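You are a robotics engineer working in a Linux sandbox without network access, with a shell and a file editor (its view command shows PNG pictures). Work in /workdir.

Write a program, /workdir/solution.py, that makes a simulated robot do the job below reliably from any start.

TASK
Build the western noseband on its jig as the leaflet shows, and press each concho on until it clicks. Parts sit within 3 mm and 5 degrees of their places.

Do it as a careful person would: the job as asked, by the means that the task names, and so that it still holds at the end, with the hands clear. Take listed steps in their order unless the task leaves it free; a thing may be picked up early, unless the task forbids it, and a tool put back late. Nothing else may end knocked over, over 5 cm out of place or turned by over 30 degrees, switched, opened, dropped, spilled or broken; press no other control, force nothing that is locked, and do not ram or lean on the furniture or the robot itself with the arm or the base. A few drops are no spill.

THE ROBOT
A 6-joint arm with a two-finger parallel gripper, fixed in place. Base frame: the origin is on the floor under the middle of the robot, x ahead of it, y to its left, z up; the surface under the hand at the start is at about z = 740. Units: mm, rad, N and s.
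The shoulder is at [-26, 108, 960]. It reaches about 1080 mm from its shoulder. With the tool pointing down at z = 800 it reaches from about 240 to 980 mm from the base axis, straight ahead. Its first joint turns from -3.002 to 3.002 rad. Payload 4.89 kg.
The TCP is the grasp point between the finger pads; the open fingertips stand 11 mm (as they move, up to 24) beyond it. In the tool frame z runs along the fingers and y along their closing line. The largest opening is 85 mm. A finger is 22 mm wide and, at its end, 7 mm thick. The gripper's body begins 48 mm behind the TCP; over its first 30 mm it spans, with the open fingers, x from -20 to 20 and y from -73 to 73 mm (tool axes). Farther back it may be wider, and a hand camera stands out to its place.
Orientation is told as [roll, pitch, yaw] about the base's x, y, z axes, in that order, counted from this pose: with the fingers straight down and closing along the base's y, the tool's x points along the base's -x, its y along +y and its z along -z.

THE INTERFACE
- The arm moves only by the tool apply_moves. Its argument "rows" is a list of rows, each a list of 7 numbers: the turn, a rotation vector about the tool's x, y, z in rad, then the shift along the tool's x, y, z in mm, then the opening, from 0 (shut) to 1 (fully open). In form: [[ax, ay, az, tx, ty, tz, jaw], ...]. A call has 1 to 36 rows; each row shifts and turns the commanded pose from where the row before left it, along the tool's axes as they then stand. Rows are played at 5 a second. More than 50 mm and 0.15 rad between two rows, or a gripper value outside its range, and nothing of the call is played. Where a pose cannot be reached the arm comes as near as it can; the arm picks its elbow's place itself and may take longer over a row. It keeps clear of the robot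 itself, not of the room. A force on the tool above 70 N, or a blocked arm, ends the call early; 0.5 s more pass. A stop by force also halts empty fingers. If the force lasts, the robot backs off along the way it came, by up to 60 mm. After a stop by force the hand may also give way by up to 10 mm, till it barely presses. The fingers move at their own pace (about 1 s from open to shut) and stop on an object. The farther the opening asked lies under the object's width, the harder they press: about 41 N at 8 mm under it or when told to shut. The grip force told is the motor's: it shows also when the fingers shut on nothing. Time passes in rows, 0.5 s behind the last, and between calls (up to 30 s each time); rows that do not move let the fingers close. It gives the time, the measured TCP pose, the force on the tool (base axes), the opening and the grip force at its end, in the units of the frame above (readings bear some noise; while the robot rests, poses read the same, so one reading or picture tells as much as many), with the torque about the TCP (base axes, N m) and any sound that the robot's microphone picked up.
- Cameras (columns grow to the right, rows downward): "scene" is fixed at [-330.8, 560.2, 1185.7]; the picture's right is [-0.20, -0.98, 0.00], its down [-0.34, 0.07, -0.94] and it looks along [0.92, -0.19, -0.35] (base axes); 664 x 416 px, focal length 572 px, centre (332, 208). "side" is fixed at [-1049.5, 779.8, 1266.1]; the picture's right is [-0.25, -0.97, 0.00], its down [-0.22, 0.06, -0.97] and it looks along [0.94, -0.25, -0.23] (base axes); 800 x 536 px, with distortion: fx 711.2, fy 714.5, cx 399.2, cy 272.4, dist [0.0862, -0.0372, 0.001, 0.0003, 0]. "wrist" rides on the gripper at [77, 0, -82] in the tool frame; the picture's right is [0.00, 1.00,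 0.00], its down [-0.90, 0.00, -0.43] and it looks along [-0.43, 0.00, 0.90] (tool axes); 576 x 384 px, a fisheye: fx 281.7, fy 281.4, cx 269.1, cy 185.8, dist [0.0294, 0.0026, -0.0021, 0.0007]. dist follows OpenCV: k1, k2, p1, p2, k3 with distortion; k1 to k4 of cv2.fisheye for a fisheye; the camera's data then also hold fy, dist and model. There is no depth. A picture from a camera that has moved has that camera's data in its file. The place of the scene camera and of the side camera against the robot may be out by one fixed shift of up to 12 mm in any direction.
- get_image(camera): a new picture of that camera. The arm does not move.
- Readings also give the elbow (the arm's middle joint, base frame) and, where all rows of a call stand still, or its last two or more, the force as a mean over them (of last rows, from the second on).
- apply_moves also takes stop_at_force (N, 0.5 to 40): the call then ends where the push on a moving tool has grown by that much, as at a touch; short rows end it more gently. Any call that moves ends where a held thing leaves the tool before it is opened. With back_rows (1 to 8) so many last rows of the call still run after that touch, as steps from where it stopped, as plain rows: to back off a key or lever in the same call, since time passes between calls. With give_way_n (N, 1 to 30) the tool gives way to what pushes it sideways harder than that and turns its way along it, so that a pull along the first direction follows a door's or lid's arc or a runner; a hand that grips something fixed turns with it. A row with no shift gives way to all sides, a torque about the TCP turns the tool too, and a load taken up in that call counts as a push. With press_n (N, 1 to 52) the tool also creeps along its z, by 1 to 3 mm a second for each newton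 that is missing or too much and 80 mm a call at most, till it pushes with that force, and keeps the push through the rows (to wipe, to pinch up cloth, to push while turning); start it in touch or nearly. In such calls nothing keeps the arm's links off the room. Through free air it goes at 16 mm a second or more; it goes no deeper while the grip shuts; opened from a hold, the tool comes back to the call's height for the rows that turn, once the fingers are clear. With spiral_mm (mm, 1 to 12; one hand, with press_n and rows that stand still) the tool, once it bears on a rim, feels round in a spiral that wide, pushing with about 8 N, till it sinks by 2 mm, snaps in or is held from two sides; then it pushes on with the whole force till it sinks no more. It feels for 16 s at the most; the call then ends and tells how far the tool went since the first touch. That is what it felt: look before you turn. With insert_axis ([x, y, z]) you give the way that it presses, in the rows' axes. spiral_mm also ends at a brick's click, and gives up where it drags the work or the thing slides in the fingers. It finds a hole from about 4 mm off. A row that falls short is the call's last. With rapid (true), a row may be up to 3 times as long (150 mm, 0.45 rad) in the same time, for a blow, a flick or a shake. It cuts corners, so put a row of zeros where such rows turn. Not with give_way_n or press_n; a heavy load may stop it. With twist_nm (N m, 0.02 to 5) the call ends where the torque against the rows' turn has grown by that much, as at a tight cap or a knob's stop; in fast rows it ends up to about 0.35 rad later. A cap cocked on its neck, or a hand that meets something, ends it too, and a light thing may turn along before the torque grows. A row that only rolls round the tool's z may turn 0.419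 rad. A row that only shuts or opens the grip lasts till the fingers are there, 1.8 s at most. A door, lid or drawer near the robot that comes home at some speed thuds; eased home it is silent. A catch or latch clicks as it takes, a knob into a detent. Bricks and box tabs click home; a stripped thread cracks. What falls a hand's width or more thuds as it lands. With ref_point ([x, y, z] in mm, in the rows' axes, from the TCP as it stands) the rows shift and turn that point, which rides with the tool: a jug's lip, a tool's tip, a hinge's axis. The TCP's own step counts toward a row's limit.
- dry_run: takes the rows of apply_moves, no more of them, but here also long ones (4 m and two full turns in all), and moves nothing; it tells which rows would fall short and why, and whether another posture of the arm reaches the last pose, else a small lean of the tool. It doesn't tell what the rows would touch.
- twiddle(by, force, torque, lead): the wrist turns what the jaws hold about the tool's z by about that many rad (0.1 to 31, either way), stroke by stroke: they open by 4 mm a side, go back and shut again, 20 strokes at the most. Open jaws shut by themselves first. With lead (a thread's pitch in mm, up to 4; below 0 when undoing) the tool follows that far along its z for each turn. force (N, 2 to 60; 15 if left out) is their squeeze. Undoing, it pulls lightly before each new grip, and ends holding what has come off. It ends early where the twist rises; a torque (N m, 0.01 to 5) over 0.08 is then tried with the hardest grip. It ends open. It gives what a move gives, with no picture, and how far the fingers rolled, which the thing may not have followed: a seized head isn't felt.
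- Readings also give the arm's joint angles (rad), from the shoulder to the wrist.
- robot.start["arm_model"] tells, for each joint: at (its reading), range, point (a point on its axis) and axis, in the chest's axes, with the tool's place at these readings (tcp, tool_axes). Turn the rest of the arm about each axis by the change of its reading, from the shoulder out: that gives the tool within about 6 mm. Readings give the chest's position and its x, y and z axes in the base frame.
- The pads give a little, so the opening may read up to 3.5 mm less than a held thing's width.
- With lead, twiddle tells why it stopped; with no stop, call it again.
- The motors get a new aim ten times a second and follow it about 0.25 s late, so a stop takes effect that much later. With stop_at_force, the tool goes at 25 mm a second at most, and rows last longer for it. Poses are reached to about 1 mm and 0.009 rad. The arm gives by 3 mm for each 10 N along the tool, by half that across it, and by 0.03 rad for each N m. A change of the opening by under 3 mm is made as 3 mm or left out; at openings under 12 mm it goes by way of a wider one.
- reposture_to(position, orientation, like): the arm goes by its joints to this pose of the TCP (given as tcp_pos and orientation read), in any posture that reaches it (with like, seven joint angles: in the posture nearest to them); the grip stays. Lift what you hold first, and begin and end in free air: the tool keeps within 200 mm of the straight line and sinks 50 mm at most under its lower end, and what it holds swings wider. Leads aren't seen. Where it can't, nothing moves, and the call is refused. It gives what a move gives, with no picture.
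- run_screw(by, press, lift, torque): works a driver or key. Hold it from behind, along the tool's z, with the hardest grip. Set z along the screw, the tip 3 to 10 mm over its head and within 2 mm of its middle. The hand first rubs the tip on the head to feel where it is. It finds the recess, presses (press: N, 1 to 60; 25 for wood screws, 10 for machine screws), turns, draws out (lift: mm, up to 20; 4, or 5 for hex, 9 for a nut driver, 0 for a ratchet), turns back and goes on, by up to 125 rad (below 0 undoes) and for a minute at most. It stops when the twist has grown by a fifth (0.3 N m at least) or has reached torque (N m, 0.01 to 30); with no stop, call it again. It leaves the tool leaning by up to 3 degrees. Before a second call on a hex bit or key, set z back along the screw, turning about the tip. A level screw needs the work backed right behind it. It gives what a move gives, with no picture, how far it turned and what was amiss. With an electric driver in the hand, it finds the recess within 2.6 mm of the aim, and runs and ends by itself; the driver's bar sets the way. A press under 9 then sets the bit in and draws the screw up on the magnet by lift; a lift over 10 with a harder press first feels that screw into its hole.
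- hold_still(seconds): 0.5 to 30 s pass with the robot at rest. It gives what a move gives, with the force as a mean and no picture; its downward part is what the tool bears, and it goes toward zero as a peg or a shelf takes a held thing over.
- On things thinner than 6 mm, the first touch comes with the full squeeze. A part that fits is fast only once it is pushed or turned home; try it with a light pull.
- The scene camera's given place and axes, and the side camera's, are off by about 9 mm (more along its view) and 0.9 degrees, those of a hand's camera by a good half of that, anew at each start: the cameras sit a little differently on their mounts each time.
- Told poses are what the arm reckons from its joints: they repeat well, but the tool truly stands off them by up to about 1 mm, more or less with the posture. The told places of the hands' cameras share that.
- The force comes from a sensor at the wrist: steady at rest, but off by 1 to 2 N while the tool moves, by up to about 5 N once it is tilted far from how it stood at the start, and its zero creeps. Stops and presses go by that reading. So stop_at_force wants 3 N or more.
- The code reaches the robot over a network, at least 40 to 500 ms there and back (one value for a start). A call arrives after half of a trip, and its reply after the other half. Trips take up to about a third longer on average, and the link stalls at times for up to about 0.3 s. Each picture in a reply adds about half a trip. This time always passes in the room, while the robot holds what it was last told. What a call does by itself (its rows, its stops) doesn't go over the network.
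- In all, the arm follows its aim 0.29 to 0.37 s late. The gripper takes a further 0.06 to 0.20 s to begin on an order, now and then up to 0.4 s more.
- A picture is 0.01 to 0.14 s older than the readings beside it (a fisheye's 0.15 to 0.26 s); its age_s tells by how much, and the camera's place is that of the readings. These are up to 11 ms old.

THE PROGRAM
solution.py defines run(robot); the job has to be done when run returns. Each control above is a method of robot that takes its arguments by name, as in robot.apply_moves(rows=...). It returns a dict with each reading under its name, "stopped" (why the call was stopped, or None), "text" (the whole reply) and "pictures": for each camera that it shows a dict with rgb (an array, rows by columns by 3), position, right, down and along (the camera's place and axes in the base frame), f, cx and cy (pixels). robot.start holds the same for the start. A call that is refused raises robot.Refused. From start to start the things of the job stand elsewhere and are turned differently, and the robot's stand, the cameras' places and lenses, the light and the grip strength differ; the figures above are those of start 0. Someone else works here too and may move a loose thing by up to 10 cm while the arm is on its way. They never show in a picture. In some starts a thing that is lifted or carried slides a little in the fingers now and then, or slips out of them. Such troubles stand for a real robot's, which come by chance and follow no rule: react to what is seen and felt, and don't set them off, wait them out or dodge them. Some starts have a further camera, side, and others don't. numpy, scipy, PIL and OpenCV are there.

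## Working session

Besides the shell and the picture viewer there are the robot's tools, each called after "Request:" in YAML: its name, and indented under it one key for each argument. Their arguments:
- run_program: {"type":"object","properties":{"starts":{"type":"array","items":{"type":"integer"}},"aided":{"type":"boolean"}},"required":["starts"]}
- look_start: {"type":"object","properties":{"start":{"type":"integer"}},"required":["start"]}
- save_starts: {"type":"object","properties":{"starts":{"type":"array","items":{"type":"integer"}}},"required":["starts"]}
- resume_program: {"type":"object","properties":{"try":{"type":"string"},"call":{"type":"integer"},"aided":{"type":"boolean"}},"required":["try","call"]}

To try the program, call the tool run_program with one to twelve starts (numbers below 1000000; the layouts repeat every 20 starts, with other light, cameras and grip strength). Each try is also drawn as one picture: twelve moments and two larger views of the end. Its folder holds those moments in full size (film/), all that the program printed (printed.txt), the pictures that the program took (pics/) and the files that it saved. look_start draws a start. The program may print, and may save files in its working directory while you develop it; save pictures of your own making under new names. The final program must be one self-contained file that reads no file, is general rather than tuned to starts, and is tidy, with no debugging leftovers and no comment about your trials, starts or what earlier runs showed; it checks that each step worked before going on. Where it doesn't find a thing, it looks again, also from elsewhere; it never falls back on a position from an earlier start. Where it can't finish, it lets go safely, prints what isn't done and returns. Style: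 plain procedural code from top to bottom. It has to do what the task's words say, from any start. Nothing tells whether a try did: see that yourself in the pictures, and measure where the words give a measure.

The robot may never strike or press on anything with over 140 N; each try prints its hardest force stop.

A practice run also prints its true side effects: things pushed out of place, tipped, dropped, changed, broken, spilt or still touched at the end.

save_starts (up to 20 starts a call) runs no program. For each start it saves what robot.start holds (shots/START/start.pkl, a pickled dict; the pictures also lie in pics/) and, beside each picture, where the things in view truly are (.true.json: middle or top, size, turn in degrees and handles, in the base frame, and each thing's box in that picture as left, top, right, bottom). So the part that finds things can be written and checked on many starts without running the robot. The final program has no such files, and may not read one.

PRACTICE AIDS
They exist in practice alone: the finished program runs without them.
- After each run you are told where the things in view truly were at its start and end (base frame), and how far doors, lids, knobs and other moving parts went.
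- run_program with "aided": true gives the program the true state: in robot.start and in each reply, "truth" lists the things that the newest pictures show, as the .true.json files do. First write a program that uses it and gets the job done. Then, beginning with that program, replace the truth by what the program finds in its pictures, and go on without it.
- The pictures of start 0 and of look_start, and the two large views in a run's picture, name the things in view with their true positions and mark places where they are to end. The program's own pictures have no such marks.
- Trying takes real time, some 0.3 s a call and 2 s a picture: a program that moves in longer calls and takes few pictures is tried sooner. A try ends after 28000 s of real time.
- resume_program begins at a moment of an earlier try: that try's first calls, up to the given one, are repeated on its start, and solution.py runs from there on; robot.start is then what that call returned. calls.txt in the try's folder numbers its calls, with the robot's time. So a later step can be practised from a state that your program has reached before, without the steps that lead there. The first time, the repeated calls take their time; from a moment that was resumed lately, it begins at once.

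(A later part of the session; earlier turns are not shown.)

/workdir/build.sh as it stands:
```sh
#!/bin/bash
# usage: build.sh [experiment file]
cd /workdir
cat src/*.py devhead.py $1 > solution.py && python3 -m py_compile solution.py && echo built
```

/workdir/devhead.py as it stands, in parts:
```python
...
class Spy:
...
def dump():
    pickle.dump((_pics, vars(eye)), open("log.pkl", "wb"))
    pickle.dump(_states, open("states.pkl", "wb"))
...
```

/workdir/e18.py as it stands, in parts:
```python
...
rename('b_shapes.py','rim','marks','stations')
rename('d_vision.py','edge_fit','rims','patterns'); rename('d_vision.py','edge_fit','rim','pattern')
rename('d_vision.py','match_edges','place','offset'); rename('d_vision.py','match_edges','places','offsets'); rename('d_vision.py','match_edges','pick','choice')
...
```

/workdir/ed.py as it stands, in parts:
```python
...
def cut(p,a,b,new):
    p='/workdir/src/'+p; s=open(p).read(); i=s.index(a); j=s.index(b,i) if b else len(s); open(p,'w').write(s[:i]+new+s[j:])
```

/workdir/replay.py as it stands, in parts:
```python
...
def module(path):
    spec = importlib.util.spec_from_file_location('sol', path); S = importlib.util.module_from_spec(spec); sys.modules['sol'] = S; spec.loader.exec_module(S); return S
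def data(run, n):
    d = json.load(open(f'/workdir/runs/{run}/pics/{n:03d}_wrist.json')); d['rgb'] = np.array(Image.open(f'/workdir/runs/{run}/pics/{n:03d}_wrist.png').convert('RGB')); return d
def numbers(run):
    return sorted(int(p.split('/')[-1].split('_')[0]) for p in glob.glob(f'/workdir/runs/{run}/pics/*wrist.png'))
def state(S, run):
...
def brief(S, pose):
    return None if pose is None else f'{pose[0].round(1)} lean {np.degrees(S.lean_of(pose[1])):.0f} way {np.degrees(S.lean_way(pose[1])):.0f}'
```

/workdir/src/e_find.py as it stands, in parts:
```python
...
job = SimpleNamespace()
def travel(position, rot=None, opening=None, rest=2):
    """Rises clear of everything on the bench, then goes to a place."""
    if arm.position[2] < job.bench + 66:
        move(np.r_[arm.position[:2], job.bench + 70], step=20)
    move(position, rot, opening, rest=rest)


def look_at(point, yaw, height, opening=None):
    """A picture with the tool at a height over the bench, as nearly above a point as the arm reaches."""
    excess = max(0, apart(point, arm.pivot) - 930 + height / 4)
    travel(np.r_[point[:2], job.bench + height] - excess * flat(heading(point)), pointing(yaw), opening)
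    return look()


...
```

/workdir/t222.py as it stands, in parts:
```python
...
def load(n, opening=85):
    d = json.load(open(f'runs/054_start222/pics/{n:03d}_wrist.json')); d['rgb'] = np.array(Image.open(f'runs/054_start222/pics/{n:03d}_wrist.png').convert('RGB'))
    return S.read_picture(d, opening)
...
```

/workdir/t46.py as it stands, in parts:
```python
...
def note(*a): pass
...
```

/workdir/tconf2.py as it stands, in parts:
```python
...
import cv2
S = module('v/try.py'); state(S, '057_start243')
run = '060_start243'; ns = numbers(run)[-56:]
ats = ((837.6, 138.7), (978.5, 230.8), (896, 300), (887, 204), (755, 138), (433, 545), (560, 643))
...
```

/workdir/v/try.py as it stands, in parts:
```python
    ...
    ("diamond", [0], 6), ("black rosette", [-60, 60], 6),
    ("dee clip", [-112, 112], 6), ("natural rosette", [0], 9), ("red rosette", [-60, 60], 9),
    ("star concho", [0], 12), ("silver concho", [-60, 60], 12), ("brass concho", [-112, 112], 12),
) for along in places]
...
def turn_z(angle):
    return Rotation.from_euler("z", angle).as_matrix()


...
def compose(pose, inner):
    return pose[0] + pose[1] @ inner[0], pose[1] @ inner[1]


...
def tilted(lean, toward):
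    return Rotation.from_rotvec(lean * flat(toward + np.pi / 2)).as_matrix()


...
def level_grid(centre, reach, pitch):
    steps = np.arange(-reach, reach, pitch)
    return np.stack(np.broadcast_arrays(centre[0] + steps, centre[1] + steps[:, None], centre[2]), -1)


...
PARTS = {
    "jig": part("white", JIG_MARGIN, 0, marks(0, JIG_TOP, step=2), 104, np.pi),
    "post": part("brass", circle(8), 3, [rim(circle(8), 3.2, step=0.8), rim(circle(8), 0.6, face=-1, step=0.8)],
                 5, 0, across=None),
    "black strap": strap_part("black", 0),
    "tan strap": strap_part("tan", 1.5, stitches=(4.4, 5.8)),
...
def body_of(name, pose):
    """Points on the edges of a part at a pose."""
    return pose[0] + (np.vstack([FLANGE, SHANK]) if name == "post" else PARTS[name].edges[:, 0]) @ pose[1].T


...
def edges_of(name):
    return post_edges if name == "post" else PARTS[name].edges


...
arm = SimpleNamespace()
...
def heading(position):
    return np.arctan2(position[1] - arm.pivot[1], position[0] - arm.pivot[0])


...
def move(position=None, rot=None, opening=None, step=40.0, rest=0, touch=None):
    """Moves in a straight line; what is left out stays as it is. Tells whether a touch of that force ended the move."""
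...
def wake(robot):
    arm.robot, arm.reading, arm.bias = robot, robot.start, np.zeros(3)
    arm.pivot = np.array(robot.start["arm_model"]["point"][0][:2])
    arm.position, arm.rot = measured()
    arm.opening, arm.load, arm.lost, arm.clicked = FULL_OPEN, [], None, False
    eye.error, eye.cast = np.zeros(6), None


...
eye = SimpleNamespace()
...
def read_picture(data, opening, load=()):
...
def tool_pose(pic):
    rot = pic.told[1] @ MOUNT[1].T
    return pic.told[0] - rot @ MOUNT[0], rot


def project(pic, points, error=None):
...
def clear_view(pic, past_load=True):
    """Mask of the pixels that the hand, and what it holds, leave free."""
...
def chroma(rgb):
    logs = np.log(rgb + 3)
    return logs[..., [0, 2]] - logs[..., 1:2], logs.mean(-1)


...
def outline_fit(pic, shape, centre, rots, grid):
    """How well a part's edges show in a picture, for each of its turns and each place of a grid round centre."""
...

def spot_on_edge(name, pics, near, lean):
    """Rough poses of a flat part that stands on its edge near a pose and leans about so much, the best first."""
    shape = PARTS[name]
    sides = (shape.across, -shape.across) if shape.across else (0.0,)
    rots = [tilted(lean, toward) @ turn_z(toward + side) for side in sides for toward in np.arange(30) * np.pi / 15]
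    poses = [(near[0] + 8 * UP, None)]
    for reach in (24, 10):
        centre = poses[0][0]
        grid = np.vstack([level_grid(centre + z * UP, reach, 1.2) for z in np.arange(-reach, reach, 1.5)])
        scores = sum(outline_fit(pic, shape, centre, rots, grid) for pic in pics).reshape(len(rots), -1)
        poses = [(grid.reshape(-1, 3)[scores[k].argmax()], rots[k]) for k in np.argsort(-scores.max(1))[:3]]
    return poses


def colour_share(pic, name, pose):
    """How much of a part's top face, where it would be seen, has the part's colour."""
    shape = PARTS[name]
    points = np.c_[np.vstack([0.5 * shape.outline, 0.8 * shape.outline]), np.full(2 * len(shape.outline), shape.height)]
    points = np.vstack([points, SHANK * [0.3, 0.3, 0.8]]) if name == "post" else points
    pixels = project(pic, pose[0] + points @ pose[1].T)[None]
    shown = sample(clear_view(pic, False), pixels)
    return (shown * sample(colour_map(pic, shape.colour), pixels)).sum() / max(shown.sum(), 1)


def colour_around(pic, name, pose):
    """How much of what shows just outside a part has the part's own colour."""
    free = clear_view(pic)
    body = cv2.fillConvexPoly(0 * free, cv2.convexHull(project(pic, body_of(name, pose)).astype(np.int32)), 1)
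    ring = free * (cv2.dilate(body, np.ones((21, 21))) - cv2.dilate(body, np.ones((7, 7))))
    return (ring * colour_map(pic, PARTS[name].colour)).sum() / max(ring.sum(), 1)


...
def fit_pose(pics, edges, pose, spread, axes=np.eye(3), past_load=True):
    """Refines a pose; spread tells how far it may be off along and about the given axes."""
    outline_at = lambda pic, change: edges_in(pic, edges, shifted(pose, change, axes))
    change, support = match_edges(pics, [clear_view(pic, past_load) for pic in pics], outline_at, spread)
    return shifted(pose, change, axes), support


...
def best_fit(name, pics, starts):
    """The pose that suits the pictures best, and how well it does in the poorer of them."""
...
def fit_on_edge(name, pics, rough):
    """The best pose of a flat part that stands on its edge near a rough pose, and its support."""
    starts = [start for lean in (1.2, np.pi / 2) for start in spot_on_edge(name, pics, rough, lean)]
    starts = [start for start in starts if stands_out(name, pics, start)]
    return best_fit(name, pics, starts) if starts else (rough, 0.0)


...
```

View /workdir/v/views.png

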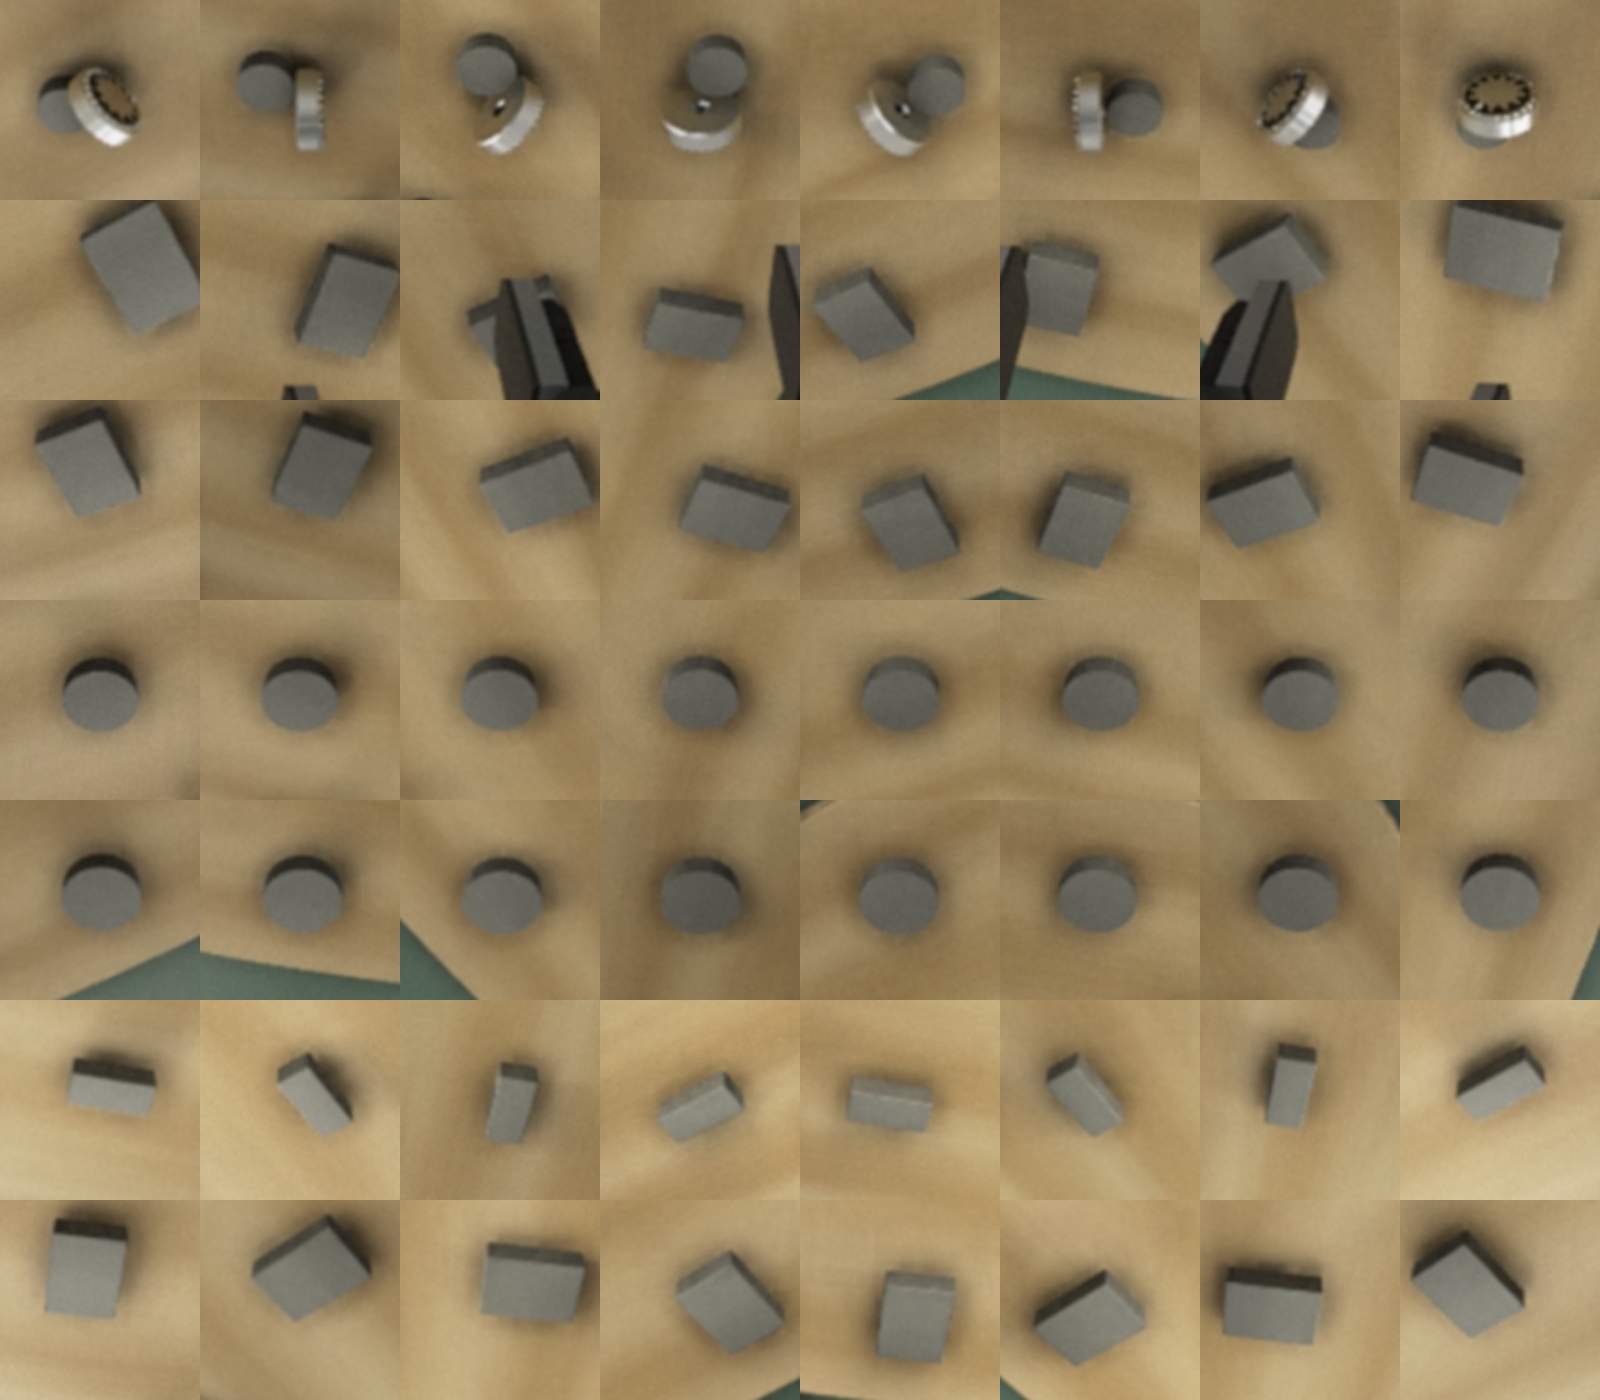

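```bash
cd /workdir && cat > tconf3.py <<'E'
from replay import *
import cv2
from multiprocessing import Pool
S = module('v/try.py'); state(S, '057_start243'); cv2.setNumThreads(1)
run = '060_start243'; ns = numbers(run)[-56:]
ats = ((837.6, 138.7), (978.5, 230.8), (896, 300), (887, 204), (755, 138), (433, 545), (560, 643))
def gleam(pic, name, pose):
    free = S.clear_view(pic)
    body = cv2.fillConvexPoly(0 * free, cv2.convexHull(S.project(pic, S.body_of(name, pose)).astype(np.int32)), 1) * free
    lv = S.chroma(pic.rgb)[1][body > 0]
    return np.percentile(lv, 90) - np.percentile(lv, 50) if len(lv) else 0
def one(a):
    i, k, name = a
    pics = [S.read_picture(data(run, n), 54.4) for n in ns[8 * i:8 * i + 8]]
    two, four = [pics[k], pics[(k + 2) % 8]], [pics[(k + j) % 8] for j in (0, 2, 4, 6)]
    pose, sup = S.fit_on_edge(name, two, (np.r_[ats[i], 757.6] + [3, -2, 0], np.eye(3)))
    if sup == 0: return f'{i} {k} {name} none'
    p4, s4 = S.best_fit(name, four, [pose])
    each = S.fit_pose(four, S.edges_of(name), p4, [.3, .3, .3, .01, .01, .01], p4[1])[1]
    return f'{i} {k} {name} {brief(S, pose)} sup {sup:.2f} | four {brief(S, p4)} {s4:.2f} {each} mean {each.mean():.2f} gleam {np.array([gleam(p, name, pose) for p in two])}'
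jobs = [(0, k, 'silver concho') for k in range(8)] + [(i, k, n) for i in range(1, 7) for k in (0, 2, 3, 5) for n in ('silver concho', 'dee clip')]
with Pool(2) as pool: print('\n'.join(pool.map(one, jobs)))
E
time python3 tconf3.py
```

```text
0 0 silver concho [843.5 151.1 749.9] lean 67 way -128 sup 0.36 | four [842.7 150.2 746.9] lean 68 way -129 0.22 [0.36 0.42 0.22 0.36] mean 0.34 gleam [0.29 0.3 ]
0 1 silver concho [843.4 160.4 750.9] lean 67 way -96 sup 0.21 | four [844.3 158.6 749.5] lean 69 way -102 0.19 [0.24 0.24 0.19 0.23] mean 0.23 gleam [0.09 0.06]
0 2 silver concho [838.6 133.4 764.7] lean 66 way -26 sup 0.45 | four [839.8 135.4 762.6] lean 71 way -26 0.27 [0.51 0.4  0.36 0.27] mean 0.39 gleam [0.21 0.31]
0 3 silver concho [836.7 136.9 763.5] lean 75 way -41 sup 0.34 | four [837.2 138.6 761.5] lean 87 way -34 0.44 [0.44 0.49 0.46 0.44] mean 0.46 gleam [0.47 0.33]
0 4 silver concho [832.9 138.5 765.6] lean 97 way -25 sup 0.48 | four [832.9 138.5 765.6] lean 98 way -26 0.11 [0.47 0.49 0.33 0.11] mean 0.35 gleam [0.66 0.54]
0 5 silver concho [846.9 133.  751.1] lean 57 way 134 sup 0.30 | four [846.4 133.2 752.2] lean 56 way 140 0.24 [0.3  0.29 0.31 0.24] mean 0.28 gleam [0.33 0.25]
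0 6 silver concho [843.4 136.8 769.6] lean 70 way 145 sup 0.47 | four [844.2 138.4 768.6] lean 70 way 142 0.24 [0.45 0.38 0.23 0.24] mean 0.33 gleam [0.55 0.49]
0 7 silver concho none
1 0 silver concho none
1 0 dee clip none
1 2 silver concho none
1 2 dee clip [965.3 244.2 788.3] lean 81 way 41 sup 0.18 | four [966.8 243.1 787.6] lean 83 way 45 0.07 [0.26 0.32 0.09 0.07] mean 0.19 gleam [0.14 0.05]
1 3 silver concho none
1 3 dee clip none
1 5 silver concho none
1 5 dee clip [1008.   212.1  760.8] lean 75 way 135 sup 0.11 | four [1008.1  210.1  764.8] lean 76 way 135 0.04 [0.03 0.45 0.12 0.1 ] mean 0.18 gleam [0.03 0.37]
2 0 silver concho [920.3 323.5 756. ] lean 73 way -137 sup 0.30 | four [922.2 322.2 757.3] lean 71 way -135 0.10 [0.4  0.26 0.09 0.14] mean 0.22 gleam [0.33 0.22]
2 0 dee clip [923.  326.5 774.3] lean 64 way -119 sup 0.28 | four [923.4 326.7 774.9] lean 63 way -119 0.10 [0.39 0.32 0.09 0.12] mean 0.23 gleam [0.2 0.3]
2 2 silver concho none
2 2 dee clip none
2 3 silver concho none
2 3 dee clip none
2 5 silver concho none
2 5 dee clip [911.  288.8 759. ] lean 79 way 134 sup 0.26 | four [910.9 291.6 759.1] lean 70 way 135 0.06 [0.23 0.42 0.08 0.06] mean 0.20 gleam [0.24 0.19]
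3 0 silver concho [908.4 207.7 788.4] lean 65 way 19 sup 0.06 | four [909.5 208.2 790.5] lean 67 way 16 0.04 [0.28 0.04 0.11 0.05] mean 0.12 gleam [0.25 0.06]
3 0 dee clip [916.8 225.4 797.6] lean 84 way -157 sup 0.03 | four [916.5 225.3 797.8] lean 83 way -155 0.02 [0.2  0.02 0.1  0.16] mean 0.12 gleam [0.1  0.01]
3 2 silver concho [896.3 205.5 739.5] lean 68 way -136 sup 0.22 | four [896.4 205.4 739.6] lean 66 way -130 0.14 [0.29 0.23 0.14 0.25] mean 0.23 gleam [0.15 0.05]
3 2 dee clip none
3 3 silver concho [894.8 215.1 742.1] lean 69 way -97 sup 0.22 | four [894.7 214.8 742.7] lean 69 way -99 0.12 [0.29 0.23 0.12 0.21] mean 0.21 gleam [0.11 0.06]
3 3 dee clip [860.8 187.9 798.1] lean 82 way -129 sup 0.01 | four [860.6 187.4 798.8] lean 82 way -131 0.00 [0.   0.13 0.03 0.17] mean 0.08 gleam [0.01 0.16]
3 5 silver concho [917.7 181.4 791.4] lean 71 way 132 sup 0.16 | four [919.4 181.1 792.1] lean 74 way 131 0.00 [0.   0.22 0.08 0.08] mean 0.10 gleam [0.05 0.16]
3 5 dee clip none
4 0 silver concho none
4 0 dee clip none
4 2 silver concho [735.1 137.4 782.8] lean 57 way -135 sup 0.21 | four [735.6 136.9 782.2] lean 58 way -134 0.04 [0.56 0.23 0.05 0.04] mean 0.22 gleam [0.09 0.08]
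4 2 dee clip none
4 3 silver concho [742.4 120.  787.3] lean 79 way -139 sup 0.06 | four [743.1 118.6 789.9] lean 68 way -134 0.09 [0.09 0.22 0.59 0.17] mean 0.27 gleam [0.04 0.14]
4 3 dee clip [725.  101.9 752.4] lean 73 way 43 sup 0.37 | four [726.8  99.6 756.2] lean 65 way 44 0.18 [0.49 0.47 0.18 0.33] mean 0.37 gleam [0.1  0.47]
4 5 silver concho [743.  119.2 788. ] lean 72 way -137 sup 0.21 | four [742.3 119.1 788.9] lean 79 way -135 0.09 [0.23 0.2  0.13 0.1 ] mean 0.16 gleam [0.13 0.41]
4 5 dee clip none
5 0 silver concho [442.3 548.  745.2] lean 62 way -134 sup 0.21 | four [443.7 548.  746.8] lean 62 way -134 0.16 [0.6  0.21 0.17 0.15] mean 0.29 gleam [0.68 0.1 ]
5 0 dee clip none
5 2 silver concho [408.  512.9 797.7] lean 72 way 48 sup 0.14 | four [406.6 512.7 799.2] lean 72 way 48 0.00 [0.08 0.11 0.   0.17] mean 0.09 gleam [0.03 0.07]
5 2 dee clip none
5 3 silver concho [428.3 538.5 754.9] lean 70 way 48 sup 0.28 | four [431.2 540.7 753.6] lean 71 way 48 0.16 [0.31 0.36 0.16 0.22] mean 0.26 gleam [0.13 0.12]
5 3 dee clip [426.8 533.9 768.2] lean 67 way 40 sup 0.20 | four [427.6 535.6 768.3] lean 69 way 48 0.08 [0.22 0.22 0.08 0.09] mean 0.15 gleam [0.09 0.07]
5 5 silver concho [442.5 551.8 749.2] lean 64 way -134 sup 0.21 | four [442.5 551.9 749.1] lean 65 way -136 0.20 [0.19 0.46 0.55 0.2 ] mean 0.35 gleam [0.08 0.62]
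5 5 dee clip [410.6 515.2 796.7] lean 68 way -158 sup 0.08 | four [410.7 513.8 797.1] lean 71 way -159 0.04 [0.11 0.04 0.04 0.08] mean 0.07 gleam [0.01 0.06]
6 0 silver concho [531.2 670.7 784.7] lean 65 way -47 sup 0.23 | four [529.6 671.  784.5] lean 59 way -45 0.04 [0.22 0.38 0.15 0.04] mean 0.20 gleam [0.05 0.19]
6 0 dee clip none
6 2 silver concho none
6 2 dee clip none
6 3 silver concho none
6 3 dee clip none
6 5 silver concho [575.3 613.1 797.6] lean 88 way 111 sup 0.04 | four [575.2 612.1 798.3] lean 92 way 114 0.06 [0.21 0.06 0.08 0.11] mean 0.12 gleam [0.1 0.1]
6 5 dee clip [573.2 660.3 783.7] lean 70 way 45 sup 0.19 | four [574.1 663.1 785. ] lean 56 way 45 0.08 [0.53 0.15 0.08 0.31] mean 0.27 gleam [0.16 0.2 ]
real	2m9.456s
user	4m6.628s
sys	0m4.918s
```

```bash
cd /workdir && cat > xviews.py <<'E'
def run(robot):
    robot = Spy(robot)
    try:
        wake(robot); _calls[0] = 282
        e, j = pickle.load(open(f"/workdir/v/state_057_start239.pkl", "rb")); vars(eye).update(e); vars(job).update(j)
        move(opening=74.3)
        on = lambda x, y: compose(job.jig, (np.array([x, y, 0.0]), np.eye(3)))[0][:2]
        for k, at in enumerate(((816, 200), (816, 200), on(143, 50), on(-143, -50), on(0, -52), on(70, 50), on(-145, 0), on(112, 0), (295, 616), (767, 268))):
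            at = np.r_[at, 757.0]
            for turn in np.radians(np.array([-75, 0, 105, 180]) + 40 * (k == 1)):
                yaw = heading(at) + turn
                look_at(at, yaw, 72, 74.3 if k < 2 else 54.4)
                note("view", at, np.degrees(yaw))
        travel(np.r_[arm.position[:2], job.bench + 200])
    finally: dump()
E
./build.sh xviews.py
```

```text
built
```

Request:
resume_program:
  try: "057_start239"
  call: 282

```text
start 239: the program ran to its end; ended at 725 s after 92 calls; force stops 0; side effects: none; picture: runs/061_start239/film.png
truly, at the start (base frame, mm): noseband jig middle [605.0, 421.0, 750.0], turned -45.0 degrees; rivet post middle [308.0, 553.0, 759.0], turned -140.0 degrees; rivet post middle [248.0, 547.0, 759.0], turned 41.0 degrees; rivet post middle [179.0, 580.0, 750.0], turned -31.0 degrees; rivet post middle [313.0, 462.0, 759.0], turned -152.0 degrees; rivet post middle [349.0, 443.0, 759.0], turned 161.0 degrees; black backing strap middle [448.0, 695.0, 760.0], turned -45.0 degrees; tan stitched strap middle [881.0, 244.0, 760.0], turned -46.0 degrees; turquoise diamond middle [820.0, 184.0, 759.0], turned -46.0 degrees; black rosette middle [322.0, 699.0, 759.0], turned -45.0 degrees; black rosette middle [751.0, 254.0, 759.0], turned -46.0 degrees; red rosette middle [387.0, 634.0, 759.0], turned -45.0 degrees; red rosette middle [888.0, 113.0, 759.0], turned -46.0 degrees; natural rosette middle [452.0, 569.0, 759.0], turned -45.0 degrees; dee clip middle [295.0, 616.0, 761.0], turned -45.0 degrees; dee clip middle [373.0, 538.0, 761.0], turned -45.0 degrees
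truly, at the end (base frame, mm): noseband jig middle [605.0, 421.0, 750.0], turned -45.0 degrees; rivet post middle [604.0, 421.0, 767.0], turned -169.0 degrees; rivet post middle [562.0, 464.0, 767.0], turned 4.0 degrees; rivet post middle [525.0, 500.0, 767.0], turned -53.0 degrees; rivet post middle [646.0, 378.0, 767.0], turned 180.0 degrees; rivet post middle [683.0, 341.0, 767.0], turned 133.0 degrees; black backing strap middle [604.0, 421.0, 762.0], turned -45.0 degrees; tan stitched strap middle [604.0, 420.0, 765.0], turned -45.0 degrees; turquoise diamond middle [830.0, 224.0, 751.0], turned 8.0 degrees; black rosette middle [322.0, 699.0, 759.0], turned -45.0 degrees; black rosette middle [763.0, 265.0, 757.0], turned -40.0 degrees; red rosette middle [387.0, 634.0, 759.0], turned -45.0 degrees; red rosette middle [888.0, 113.0, 759.0], turned -46.0 degrees; natural rosette middle [452.0, 569.0, 759.0], turned -45.0 degrees; dee clip middle [295.0, 616.0, 761.0], turned -45.0 degrees; dee clip middle [373.0, 538.0, 761.0], turned -45.0 degrees
```

```bash
cd /workdir && cp v/final_056.py solution.py && cat > tconf4.py <<'E'
from replay import *
import cv2
from multiprocessing import Pool
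S = module('v/try.py'); cv2.setNumThreads(1)
def one(a):
    base, run, ns, opening, at, name, tag = a
    state(S, base)
    pics = [S.read_picture(data(run, n), opening) for n in ns]
    rough = np.r_[at if at is not None else S.tool_pose(pics[1])[0][:2], 757.6], np.eye(3)
    starts = [s for lean in (1.2, np.pi / 2) for s in S.spot_on_edge(name, pics, rough, lean)]
    pose, sup = S.best_fit(name, pics, starts)
    each = S.fit_pose(pics, S.edges_of(name), pose, [.3, .3, .3, .01, .01, .01], pose[1])[1]
    return f'{tag} {name} {brief(S, pose)} sup {sup:.2f} {each} col {max(S.colour_share(p, name, pose) for p in pics):.2f} around {np.array([S.colour_around(p, name, pose) for p in pics])} low {S.body_of(name, pose)[:, 2].min():.0f}'
jobs = []
ns = numbers('060_start243')[-56:]
ats = ((837.6, 138.7), (978.5, 230.8), (896, 300), (887, 204), (755, 138), (433, 545), (560, 643))
for k in (0, 1):
    for off in ((0, 0), (-5, 10), (-17, 5), (8, -8)):
        jobs.append(('057_start243', '060_start243', ns[k:8:2], 54.4, np.add(ats[0], off), 'silver concho', f'true{k}'))
    jobs.append(('057_start243', '060_start243', ns[k:8:2], 54.4, ats[0], 'star concho', f'other{k}'))
    for i in range(1, 7):
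        for name in ('silver concho', 'dee clip'):
            jobs.append(('057_start243', '060_start243', ns[8 * i + k:8 * i + 8:2], 54.4, ats[i], name, f'stand{i}'))
ns = numbers('061_start239')[-40:]
for k in range(10):
    for name in (['diamond'] if k < 2 else ['silver concho', 'natural rosette', 'black rosette']):
        jobs.append(('057_start239', '061_start239', ns[4 * k:4 * k + 4], 74.3 if k < 2 else 54.4, None, name, f'B{k}'))
with Pool(2) as pool: print('\n'.join(pool.map(one, jobs)))
E
time python3 tconf4.py
```

```text
true0 silver concho [837.2 139.1 762.6] lean 93 way -30 sup 0.51 [0.57 0.53 0.57 0.5 ] col 0.79 around [0.15 0.19 0.19 0.15] low 750
true0 silver concho [839.4 138.9 761.1] lean 77 way -31 sup 0.36 [0.44 0.37 0.36 0.38] col 0.91 around [0.15 0.17 0.16 0.15] low 749
true0 silver concho [839.4 138.9 761.1] lean 77 way -31 sup 0.36 [0.45 0.36 0.36 0.37] col 0.92 around [0.15 0.17 0.16 0.15] low 749
true0 silver concho [839.5 138.9 761.1] lean 77 way -31 sup 0.36 [0.44 0.36 0.36 0.38] col 0.91 around [0.15 0.17 0.16 0.15] low 749
other0 star concho [838.  138.8 761. ] lean 80 way -32 sup 0.29 [0.3  0.45 0.43 0.29] col 0.68 around [0.1  0.17 0.16 0.05] low 746
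stand1 silver concho [1000.6  207.7  754.2] lean 81 way 133 sup 0.00 [0.39 0.   0.13 0.45] col 1.00 around [0.36 0.34 0.36 0.29] low 742
stand1 dee clip [966.8 246.3 792.8] lean 72 way 42 sup 0.05 [0.05 0.25 0.09 0.33] col 0.25 around [0.14 0.   0.06 0.  ] low 781
stand2 silver concho [917.1 297.9 749.2] lean 75 way 135 sup 0.10 [0.51 0.12 0.11 0.33] col 1.00 around [0.36 0.39 0.31 0.36] low 737
stand2 dee clip [916.1 319.5 786.6] lean 73 way 45 sup 0.13 [0.18 0.12 0.27 0.56] col 0.56 around [0.   0.3  0.   0.08] low 774
stand3 silver concho [916.3 211.6 799.7] lean 96 way 32 sup 0.02 [0.19 0.01 0.23 0.22] col 0.48 around [0.   0.   0.03 0.09] low 787
stand3 dee clip [919.9 215.2 781.3] lean 92 way 18 sup 0.00 [0.06 0.   0.1  0.25] col 0.08 around [0.11 0.   0.18 0.  ] low 767
stand4 silver concho [728.  123.7 757.9] lean 63 way -135 sup 0.15 [0.35 0.52 0.15 0.16] col 0.01 around [0.02 0.   0.11 0.  ] low 747
stand4 dee clip [729.3 115.8 739. ] lean 98 way -134 sup 0.28 [0.32 0.27 0.32 0.31] col 0.15 around [0.2  0.12 0.02 0.01] low 725
stand5 silver concho [444.1 549.6 744.6] lean 61 way -158 sup 0.14 [0.27 0.25 0.13 0.26] col 0.93 around [0.3  0.06 0.03 0.21] low 734
stand5 dee clip [416.1 517.9 781.8] lean 74 way -132 sup 0.03 [0.25 0.19 0.08 0.02] col 0.16 around [0.01 0.   0.14 0.  ] low 768
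stand6 silver concho [573.2 663.5 764.6] lean 71 way 54 sup 0.15 [0.22 0.35 0.17 0.17] col 0.51 around [0.2  0.36 0.2  0.31] low 753
stand6 dee clip [586.  673.2 752.5] lean 72 way 68 sup 0.01 [0.14 0.01 0.16 0.45] col 0.00 around [0.08 0.   0.2  0.01] low 740
true1 silver concho [837.5 139.8 759.1] lean 78 way -34 sup 0.22 [0.25 0.47 0.22 0.47] col 0.82 around [0.18 0.2  0.15 0.03] low 747
true1 silver concho [860.9 169.6 792.3] lean 91 way -125 sup 0.14 [0.27 0.14 0.34 0.25] col 0.54 around [0.09 0.   0.   0.  ] low 780
true1 silver concho [837.6 139.8 759.1] lean 77 way -35 sup 0.22 [0.36 0.47 0.22 0.47] col 0.80 around [0.18 0.2  0.15 0.03] low 747
true1 silver concho [837.1 139.6 762.3] lean 77 way -34 sup 0.19 [0.35 0.43 0.19 0.44] col 0.83 around [0.18 0.16 0.15 0.  ] low 750
other1 star concho [837.5 139.9 759.7] lean 80 way -32 sup 0.15 [0.17 0.37 0.14 0.39] col 0.72 around [0.15 0.14 0.13 0.  ] low 744
stand1 silver concho [1001.9  214.9  749.1] lean 68 way 136 sup 0.06 [0.15 0.14 0.06 0.63] col 1.00 around [0.37 0.25 0.6  0.38] low 738
stand1 dee clip [1009.2  260.8  742.6] lean 92 way 45 sup 0.00 [0.44 0.   0.4  0.12] col 0.01 around [0.  0.  0.2 0. ] low 728
stand2 silver concho [913.1 297.2 745.3] lean 72 way 133 sup 0.09 [0.09 0.16 0.47 0.42] col 1.00 around [0.34 0.25 0.34 0.37] low 734
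stand2 dee clip [919.5 315.8 766.7] lean 88 way 44 sup 0.11 [0.12 0.19 0.3  0.27] col 0.16 around [0.14 0.23 0.27 0.23] low 752
stand3 silver concho [870.8 184.5 791.8] lean 66 way -105 sup 0.04 [0.27 0.04 0.23 0.07] col 0.65 around [0.09 0.   0.   0.  ] low 781
stand3 dee clip [905.7 236.9 787.3] lean 75 way -138 sup 0.04 [0.13 0.04 0.06 0.31] col 0.04 around [0.12 0.   0.   0.  ] low 774
stand4 silver concho [729.4 120.7 756.8] lean 73 way -147 sup 0.14 [0.21 0.34 0.16 0.13] col 0.00 around [0.01 0.   0.06 0.01] low 745
stand4 dee clip [723.6 123.8 760.5] lean 70 way -136 sup 0.20 [0.28 0.2  0.22 0.62] col 0.00 around [0.08 0.   0.06 0.01] low 748
stand5 silver concho [442.6 551.7 748.8] lean 65 way -137 sup 0.19 [0.53 0.2  0.19 0.48] col 1.00 around [0.24 0.03 0.06 0.29] low 738
stand5 dee clip [468.6 550.7 779. ] lean 77 way -155 sup 0.04 [0.21 0.07 0.04 0.1 ] col 0.01 around [0.   0.13 0.   0.14] low 765
stand6 silver concho [584.2 655.5 781.3] lean 63 way 25 sup 0.06 [0.06 0.34 0.17 0.25] col 0.97 around [0.04 0.32 0.   0.13] low 770
stand6 dee clip [579.8 661.4 781.8] lean 56 way 45 sup 0.10 [0.09 0.31 0.55 0.11] col 0.96 around [0.25 0.39 0.01 0.02] low 771
B0 diamond [818.9 202.  771.6] lean 90 way -120 sup 0.48 [0.53 0.77 0.79 0.48] col 0.88 around [0. 0. 0. 0.] low 749
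B1 diamond [819.3 201.8 771.7] lean 90 way -120 sup 0.36 [0.87 0.75 0.46 0.36] col 1.00 around [0. 0. 0. 0.] low 749
B2 silver concho [728.1 368.1 758.5] lean 89 way 46 sup 0.19 [0.56 0.27 0.34 0.19] col 0.06 around [0.46 0.47 0.45 0.44] low 746
B2 natural rosette [711.  382.6 776.2] lean 93 way 46 sup 0.17 [0.59 0.17 0.57 0.2 ] col 0.00 around [0.   0.   0.   0.01] low 756
B2 black rosette [712.8 386.8 777.1] lean 92 way -135 sup 0.13 [0.55 0.13 0.55 0.25] col 0.00 around [0.01 0.   0.01 0.03] low 756
B3 silver concho [436.8 478.6 747.1] lean 93 way -47 sup 0.20 [0.25 0.2  0.21 0.59] col 0.00 around [0. 0. 0. 0.] low 735
B3 natural rosette [466.9 502.9 767. ] lean 88 way 135 sup 0.16 [0.26 0.31 0.15 0.68] col 1.00 around [0.37 0.55 0.63 0.49] low 747
B3 black rosette [469.4 505.5 767.8] lean 88 way 135 sup 0.19 [0.24 0.28 0.19 0.68] col 0.02 around [0.01 0.   0.02 0.  ] low 747
B4 silver concho [587.  385.2 762.6] lean 81 way 49 sup 0.21 [0.79 0.36 0.46 0.2 ] col 0.00 around [0.46 0.45 0.45 0.32] low 751
B4 natural rosette [599.1 375.7 782. ] lean 89 way 50 sup 0.23 [0.6  0.31 0.77 0.23] col 0.96 around [0.06 0.13 0.05 0.08] low 762
B4 black rosette [597.3 377.8 776.9] lean 86 way 48 sup 0.13 [0.71 0.35 0.78 0.13] col 0.00 around [0.01 0.03 0.01 0.  ] low 756
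B5 silver concho [675.  395.1 765.3] lean 73 way -159 sup 0.19 [0.41 0.18 0.53 0.35] col 0.37 around [0.59 0.52 0.51 0.47] low 754
B5 natural rosette [662.7 393.1 750.7] lean 67 way -149 sup 0.13 [0.27 0.13 0.86 0.35] col 1.00 around [0.07 0.06 0.09 0.14] low 732
B5 black rosette [669.2 390.  761.9] lean 65 way -148 sup 0.08 [0.19 0.08 0.72 0.59] col 0.02 around [0.01 0.   0.01 0.02] low 743
B6 silver concho [497.  538.6 747.4] lean 92 way -45 sup 0.26 [0.26 0.32 0.27 0.52] col 0.35 around [0.02 0.08 0.38 0.  ] low 735
B6 natural rosette [490.6 515.7 763. ] lean 60 way 135 sup 0.21 [0.21 0.28 0.78 0.21] col 1.00 around [0.4  0.37 0.51 0.33] low 746
B6 black rosette [491.9 518.1 764.7] lean 65 way 136 sup 0.23 [0.24 0.33 0.63 0.22] col 0.07 around [0.03 0.02 0.04 0.01] low 746
B7 silver concho [681.1 366.9 768.6] lean 94 way 29 sup 0.30 [0.42 0.35 0.79 0.3 ] col 1.00 around [0.51 0.43 0.44 0.43] low 756
B7 natural rosette [655.3 342.9 778.6] lean 87 way -120 sup 0.27 [0.31 0.27 0.83 0.3 ] col 0.46 around [0.08 0.09 0.06 0.05] low 759
B7 black rosette [656.5 342.1 779.1] lean 88 way -120 sup 0.25 [0.3  0.26 0.82 0.3 ] col 0.20 around [0.   0.02 0.   0.  ] low 758
B8 silver concho [298.3 626.5 747.5] lean 66 way -134 sup 0.10 [0.1  0.17 0.51 0.55] col 1.00 around [0.45 0.35 0.4  0.47] low 736
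B8 natural rosette [302.9 619.6 747.2] lean 73 way -135 sup 0.20 [0.2  0.34 0.58 0.59] col 0.57 around [0.76 0.8  0.72 0.64] low 728
B8 black rosette [288.6 613.6 744.9] lean 77 way 44 sup 0.23 [0.59 0.59 0.29 0.23] col 0.22 around [0.06 0.01 0.   0.  ] low 725
B9 silver concho [784.5 260.9 745.3] lean 65 way 165 sup 0.16 [0.16 0.16 0.21 0.3 ] col 0.93 around [0.39 0.36 0.31 0.32] low 734
B9 natural rosette [746.9 278.2 799. ] lean 68 way 138 sup 0.07 [0.14 0.07 0.22 0.65] col 1.00 around [1.   0.84 0.13 0.87] low 781
B9 black rosette [746.2 277.8 798.8] lean 68 way 137 sup 0.05 [0.14 0.05 0.21 0.62] col 0.67 around [0.   0.17 0.03 0.  ] low 780
real	4m25.917s
user	8m21.735s
sys	0m9.052s
```

```bash
cd /workdir && python3 - <<'E'
from ed import *
cut('d_vision.py', 'def spot_on_edge', 'def colour_share', '''def spot_on_edge(name, pics, near, grounds, lean):
    """Rough poses of a flat part that stands on its edge, at one of some heights and with a lean, the best first."""
    shape = PARTS[name]
    sides = (shape.across, -shape.across) if shape.across else (0.0,)
    rots = [tilted(lean, toward) @ turn_z(toward + side) for side in sides for toward in np.arange(30) * np.pi / 15]
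    centres = [np.r_[near[:2], ground - (shape.edges[:, 0] @ rots[0][2]).min()] for ground in grounds]
    grid = np.vstack([level_grid(centre, 26, 1.0) for centre in centres])
    scores = sum(outline_fit(pic, shape, np.mean(centres, 0), rots, grid) for pic in pics).reshape(len(rots), -1)
    return [(grid.reshape(-1, 3)[scores[k].argmax()], rots[k]) for k in np.argsort(-scores.max(1))[:3]]


''')
E
./final.sh v/try.py; sed -i 's/S.spot_on_edge(name, pics, rough, lean)/S.spot_on_edge(name, pics, rough[0], S.job.bench + np.array([0, 9, 20, 26] if S.over_jig(rough[0], 10) else [0, 9]), lean)/; s/for lean in (1.2, np.pi \/ 2)/for lean in (1.25, np.pi \/ 2)/' tconf4.py; time python3 tconf4.py
```

```text
final built
true0 silver concho [837.3 139.2 762.5] lean 93 way -30 sup 0.50 [0.56 0.54 0.58 0.5 ] col 0.82 around [0.15 0.19 0.19 0.15] low 750
true0 silver concho [837.3 139.2 762.5] lean 93 way -30 sup 0.50 [0.56 0.54 0.58 0.5 ] col 0.82 around [0.15 0.19 0.19 0.15] low 750
true0 silver concho [841.4 138.4 763.7] lean 75 way 151 sup 0.21 [0.52 0.21 0.21 0.61] col 0.86 around [0.14 0.19 0.19 0.11] low 752
true0 silver concho [837.6 138.8 761.5] lean 86 way -29 sup 0.46 [0.48 0.49 0.52 0.46] col 0.95 around [0.15 0.19 0.18 0.14] low 749
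other0 star concho [837.7 138.5 761.1] lean 81 way -31 sup 0.29 [0.32 0.45 0.42 0.29] col 0.68 around [0.1  0.17 0.16 0.05] low 746
stand1 silver concho [1002.5  209.5  753.5] lean 82 way 131 sup 0.00 [0.49 0.   0.1  0.33] col 1.00 around [0.37 0.28 0.36 0.28] low 741
stand1 dee clip [1003.9  237.3  761.5] lean 77 way -135 sup 0.08 [0.28 0.08 0.21 0.13] col 0.50 around [0.16 0.   0.18 0.11] low 748
stand2 silver concho [917.5 297.7 749.9] lean 77 way 135 sup 0.11 [0.5  0.11 0.1  0.33] col 1.00 around [0.36 0.4  0.31 0.36] low 738
stand2 dee clip [921.1 325.5 760.5] lean 68 way -135 sup 0.08 [0.38 0.32 0.16 0.08] col 0.17 around [0.15 0.27 0.14 0.18] low 748
stand3 silver concho [856.7 190.7 762.1] lean 87 way -167 sup 0.03 [0.03 0.18 0.03 0.  ] col 0.00 around [0.   0.   0.02 0.  ] low 750
stand3 dee clip [910.2 210.9 762.4] lean 63 way -143 sup 0.06 [0.2  0.08 0.07 0.06] col 0.02 around [0.14 0.17 0.15 0.11] low 750
stand4 silver concho [731.7 114.7 751. ] lean 98 way -136 sup 0.14 [0.17 0.14 0.38 0.41] col 0.13 around [0.12 0.   0.02 0.02] low 738
stand4 dee clip [730.2 113.4 763.4] lean 93 way -136 sup 0.26 [0.26 0.31 0.34 0.28] col 0.40 around [0.18 0.1  0.02 0.01] low 749
stand5 silver concho [440.6 550.3 761.7] lean 94 way 48 sup 0.13 [0.33 0.32 0.13 0.29] col 0.42 around [0.   0.25 0.24 0.25] low 749
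stand5 dee clip [448.7 560.5 761.7] lean 71 way -156 sup 0.06 [0.16 0.06 0.06 0.11] col 0.04 around [0.14 0.17 0.19 0.21] low 746
stand6 silver concho [574.  662.5 760.5] lean 101 way 52 sup 0.21 [0.27 0.22 0.21 0.27] col 0.09 around [0.21 0.33 0.21 0.29] low 748
stand6 dee clip [582.1 665.7 759.5] lean 91 way -135 sup 0.14 [0.16 0.15 0.24 0.16] col 0.11 around [0.13 0.19 0.17 0.19] low 745
true1 silver concho [837.3 139.6 759.2] lean 78 way -34 sup 0.19 [0.19 0.47 0.2  0.45] col 0.84 around [0.18 0.2  0.15 0.02] low 747
true1 silver concho [838.1 139.3 761.4] lean 85 way -35 sup 0.34 [0.34 0.48 0.45 0.49] col 0.74 around [0.16 0.16 0.13 0.03] low 749
true1 silver concho [838.1 139.3 761.4] lean 85 way -35 sup 0.34 [0.34 0.48 0.45 0.49] col 0.74 around [0.16 0.16 0.13 0.03] low 749
true1 silver concho [837.3 139.6 759.2] lean 78 way -34 sup 0.19 [0.19 0.47 0.2  0.45] col 0.84 around [0.18 0.2  0.15 0.02] low 747
other1 star concho [837.  140.9 763.3] lean 77 way -39 sup 0.20 [0.2  0.41 0.28 0.33] col 0.67 around [0.16 0.14 0.14 0.  ] low 748
stand1 silver concho [979.7 232.4 752.2] lean 56 way -45 sup 0.07 [0.24 0.66 0.11 0.07] col 1.00 around [0.35 0.35 0.3  0.39] low 742
stand1 dee clip [1003.8  243.2  758.1] lean 84 way 54 sup 0.03 [0.05 0.08 0.37 0.03] col 0.00 around [0.09 0.05 0.13 0.  ] low 745
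stand2 silver concho [912.9 319.3 762.5] lean 93 way 51 sup 0.19 [0.25 0.2  0.2  0.34] col 0.35 around [0.22 0.35 0.22 0.33] low 750
stand2 dee clip [909.9 325.3 766.8] lean 88 way 48 sup 0.14 [0.14 0.19 0.3  0.25] col 0.09 around [0.15 0.29 0.3  0.19] low 751
stand3 silver concho [863.2 176.7 761.4] lean 88 way -111 sup 0.01 [0.09 0.1  0.03 0.  ] col 0.00 around [0.12 0.   0.   0.  ] low 749
stand3 dee clip [859.8 177.5 765.1] lean 89 way -121 sup 0.03 [0.18 0.04 0.03 0.13] col 0.01 around [0.14 0.   0.   0.  ] low 751
stand4 silver concho [726.2 121.3 760.8] lean 71 way -137 sup 0.14 [0.14 0.22 0.14 0.71] col 0.00 around [0.09 0.   0.06 0.01] low 749
stand4 dee clip [731.9 115.3 760.4] lean 71 way -136 sup 0.13 [0.25 0.12 0.21 0.74] col 0.12 around [0.08 0.   0.09 0.01] low 748
stand5 silver concho [443.7 552.3 749.4] lean 70 way -136 sup 0.16 [0.54 0.2  0.17 0.46] col 1.00 around [0.28 0.04 0.09 0.29] low 738
stand5 dee clip [461.  544.9 762.8] lean 65 way -137 sup 0.06 [0.16 0.06 0.09 0.45] col 0.55 around [0.24 0.19 0.2  0.19] low 751
stand6 silver concho [572.2 645.4 748.9] lean 65 way 135 sup 0.11 [0.11 0.11 0.46 0.5 ] col 1.00 around [0.33 0.31 0.35 0.36] low 738
stand6 dee clip [584.1 660.1 764.2] lean 98 way 49 sup 0.14 [0.29 0.4  0.23 0.15] col 0.00 around [0.19 0.45 0.19 0.21] low 751
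B0 diamond [818.9 202.  771.6] lean 90 way -120 sup 0.46 [0.54 0.76 0.79 0.47] col 0.88 around [0. 0. 0. 0.] low 749
B1 diamond [819.3 201.8 771.7] lean 90 way -120 sup 0.35 [0.87 0.75 0.47 0.36] col 1.00 around [0. 0. 0. 0.] low 749
B2 silver concho [727.4 369.1 761.7] lean 88 way 46 sup 0.21 [0.53 0.25 0.3  0.21] col 0.19 around [0.45 0.44 0.47 0.45] low 749
B2 natural rosette [719.3 380.2 779.1] lean 93 way -135 sup 0.16 [0.53 0.16 0.57 0.23] col 0.00 around [0.   0.   0.   0.09] low 759
B2 black rosette [720.  380.7 774. ] lean 90 way -136 sup 0.13 [0.49 0.14 0.63 0.22] col 0.41 around [0.01 0.   0.01 0.04] low 753
B3 silver concho [492.6 500.9 771.6] lean 84 way 136 sup 0.23 [0.25 0.48 0.31 0.37] col 0.99 around [0.6  0.47 0.49 0.63] low 759
B3 natural rosette [482.2 508.6 764. ] lean 64 way 137 sup 0.17 [0.18 0.31 0.59 0.22] col 1.00 around [0.4  0.41 0.51 0.34] low 746
B3 black rosette [485.1 511.3 764.2] lean 64 way 136 sup 0.19 [0.2  0.31 0.62 0.2 ] col 0.06 around [0.02 0.02 0.03 0.01] low 745
B4 silver concho [594.4 385.3 771.6] lean 96 way -128 sup 0.39 [0.51 0.41 0.47 0.39] col 1.00 around [0.48 0.42 0.5  0.21] low 759
B4 natural rosette [595.7 379.2 776.2] lean 86 way 48 sup 0.15 [0.7  0.32 0.8  0.14] col 0.95 around [0.06 0.09 0.05 0.05] low 756
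B4 black rosette [593.8 379.4 782.7] lean 87 way 50 sup 0.22 [0.66 0.33 0.6  0.22] col 0.00 around [0.01 0.03 0.01 0.  ] low 762
B5 silver concho [679.  390.9 774.4] lean 72 way -150 sup 0.22 [0.39 0.23 0.78 0.46] col 0.68 around [0.69 0.39 0.49 0.38] low 763
B5 natural rosette [669.2 378.4 779. ] lean 69 way 30 sup 0.26 [0.46 0.85 0.26 0.25] col 0.72 around [0.03 0.05 0.21 0.24] low 760
B5 black rosette [669.2 377.9 779.8] lean 69 way 30 sup 0.23 [0.46 0.84 0.27 0.22] col 0.00 around [0.01 0.   0.02 0.03] low 760
B6 silver concho [512.1 537.8 750.4] lean 60 way 135 sup 0.18 [0.18 0.25 0.71 0.25] col 0.00 around [0.37 0.39 0.43 0.37] low 740
B6 natural rosette [477.4 512.7 762.8] lean 84 way 134 sup 0.21 [0.25 0.61 0.21 0.37] col 1.00 around [0.38 0.52 0.58 0.48] low 743
B6 black rosette [492.9 517.7 763.2] lean 60 way 135 sup 0.20 [0.23 0.23 0.78 0.21] col 0.08 around [0.03 0.02 0.05 0.03] low 745
B7 silver concho [691.2 365.  776.6] lean 83 way -151 sup 0.27 [0.32 0.27 0.51 0.29] col 0.72 around [0.55 0.31 0.42 0.37] low 765
B7 natural rosette [660.2 336.1 778.3] lean 90 way 60 sup 0.16 [0.37 0.34 0.88 0.15] col 1.00 around [0.05 0.1  0.06 0.07] low 758
B7 black rosette [660.  336.3 779. ] lean 91 way 59 sup 0.16 [0.37 0.32 0.86 0.17] col 0.00 around [0.   0.01 0.   0.  ] low 758
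B8 silver concho [302.1 627.6 755.7] lean 67 way -135 sup 0.13 [0.15 0.14 0.55 0.55] col 1.00 around [0.52 0.36 0.4  0.41] low 745
B8 natural rosette [303.3 626.7 760.5] lean 72 way -133 sup 0.12 [0.12 0.12 0.66 0.58] col 0.52 around [0.67 0.71 0.67 0.64] low 742
B8 black rosette [302.3 627.7 760.5] lean 72 way -133 sup 0.10 [0.11 0.12 0.64 0.58] col 0.13 around [0.06 0.   0.   0.  ] low 741
B9 silver concho [784.4 270.1 750.2] lean 75 way -157 sup 0.13 [0.14 0.18 0.2  0.25] col 0.97 around [0.36 0.4  0.31 0.34] low 738
B9 natural rosette [738.9 293.3 765.9] lean 69 way 138 sup 0.18 [0.18 0.2  0.18 0.46] col 1.00 around [0.65 0.58 0.43 0.71] low 747
B9 black rosette [740.3 295.  764.7] lean 69 way 137 sup 0.17 [0.17 0.22 0.18 0.45] col 0.00 around [0.11 0.   0.   0.  ] low 745
real	2m54.446s
user	5m25.967s
sys	0m9.243s
```

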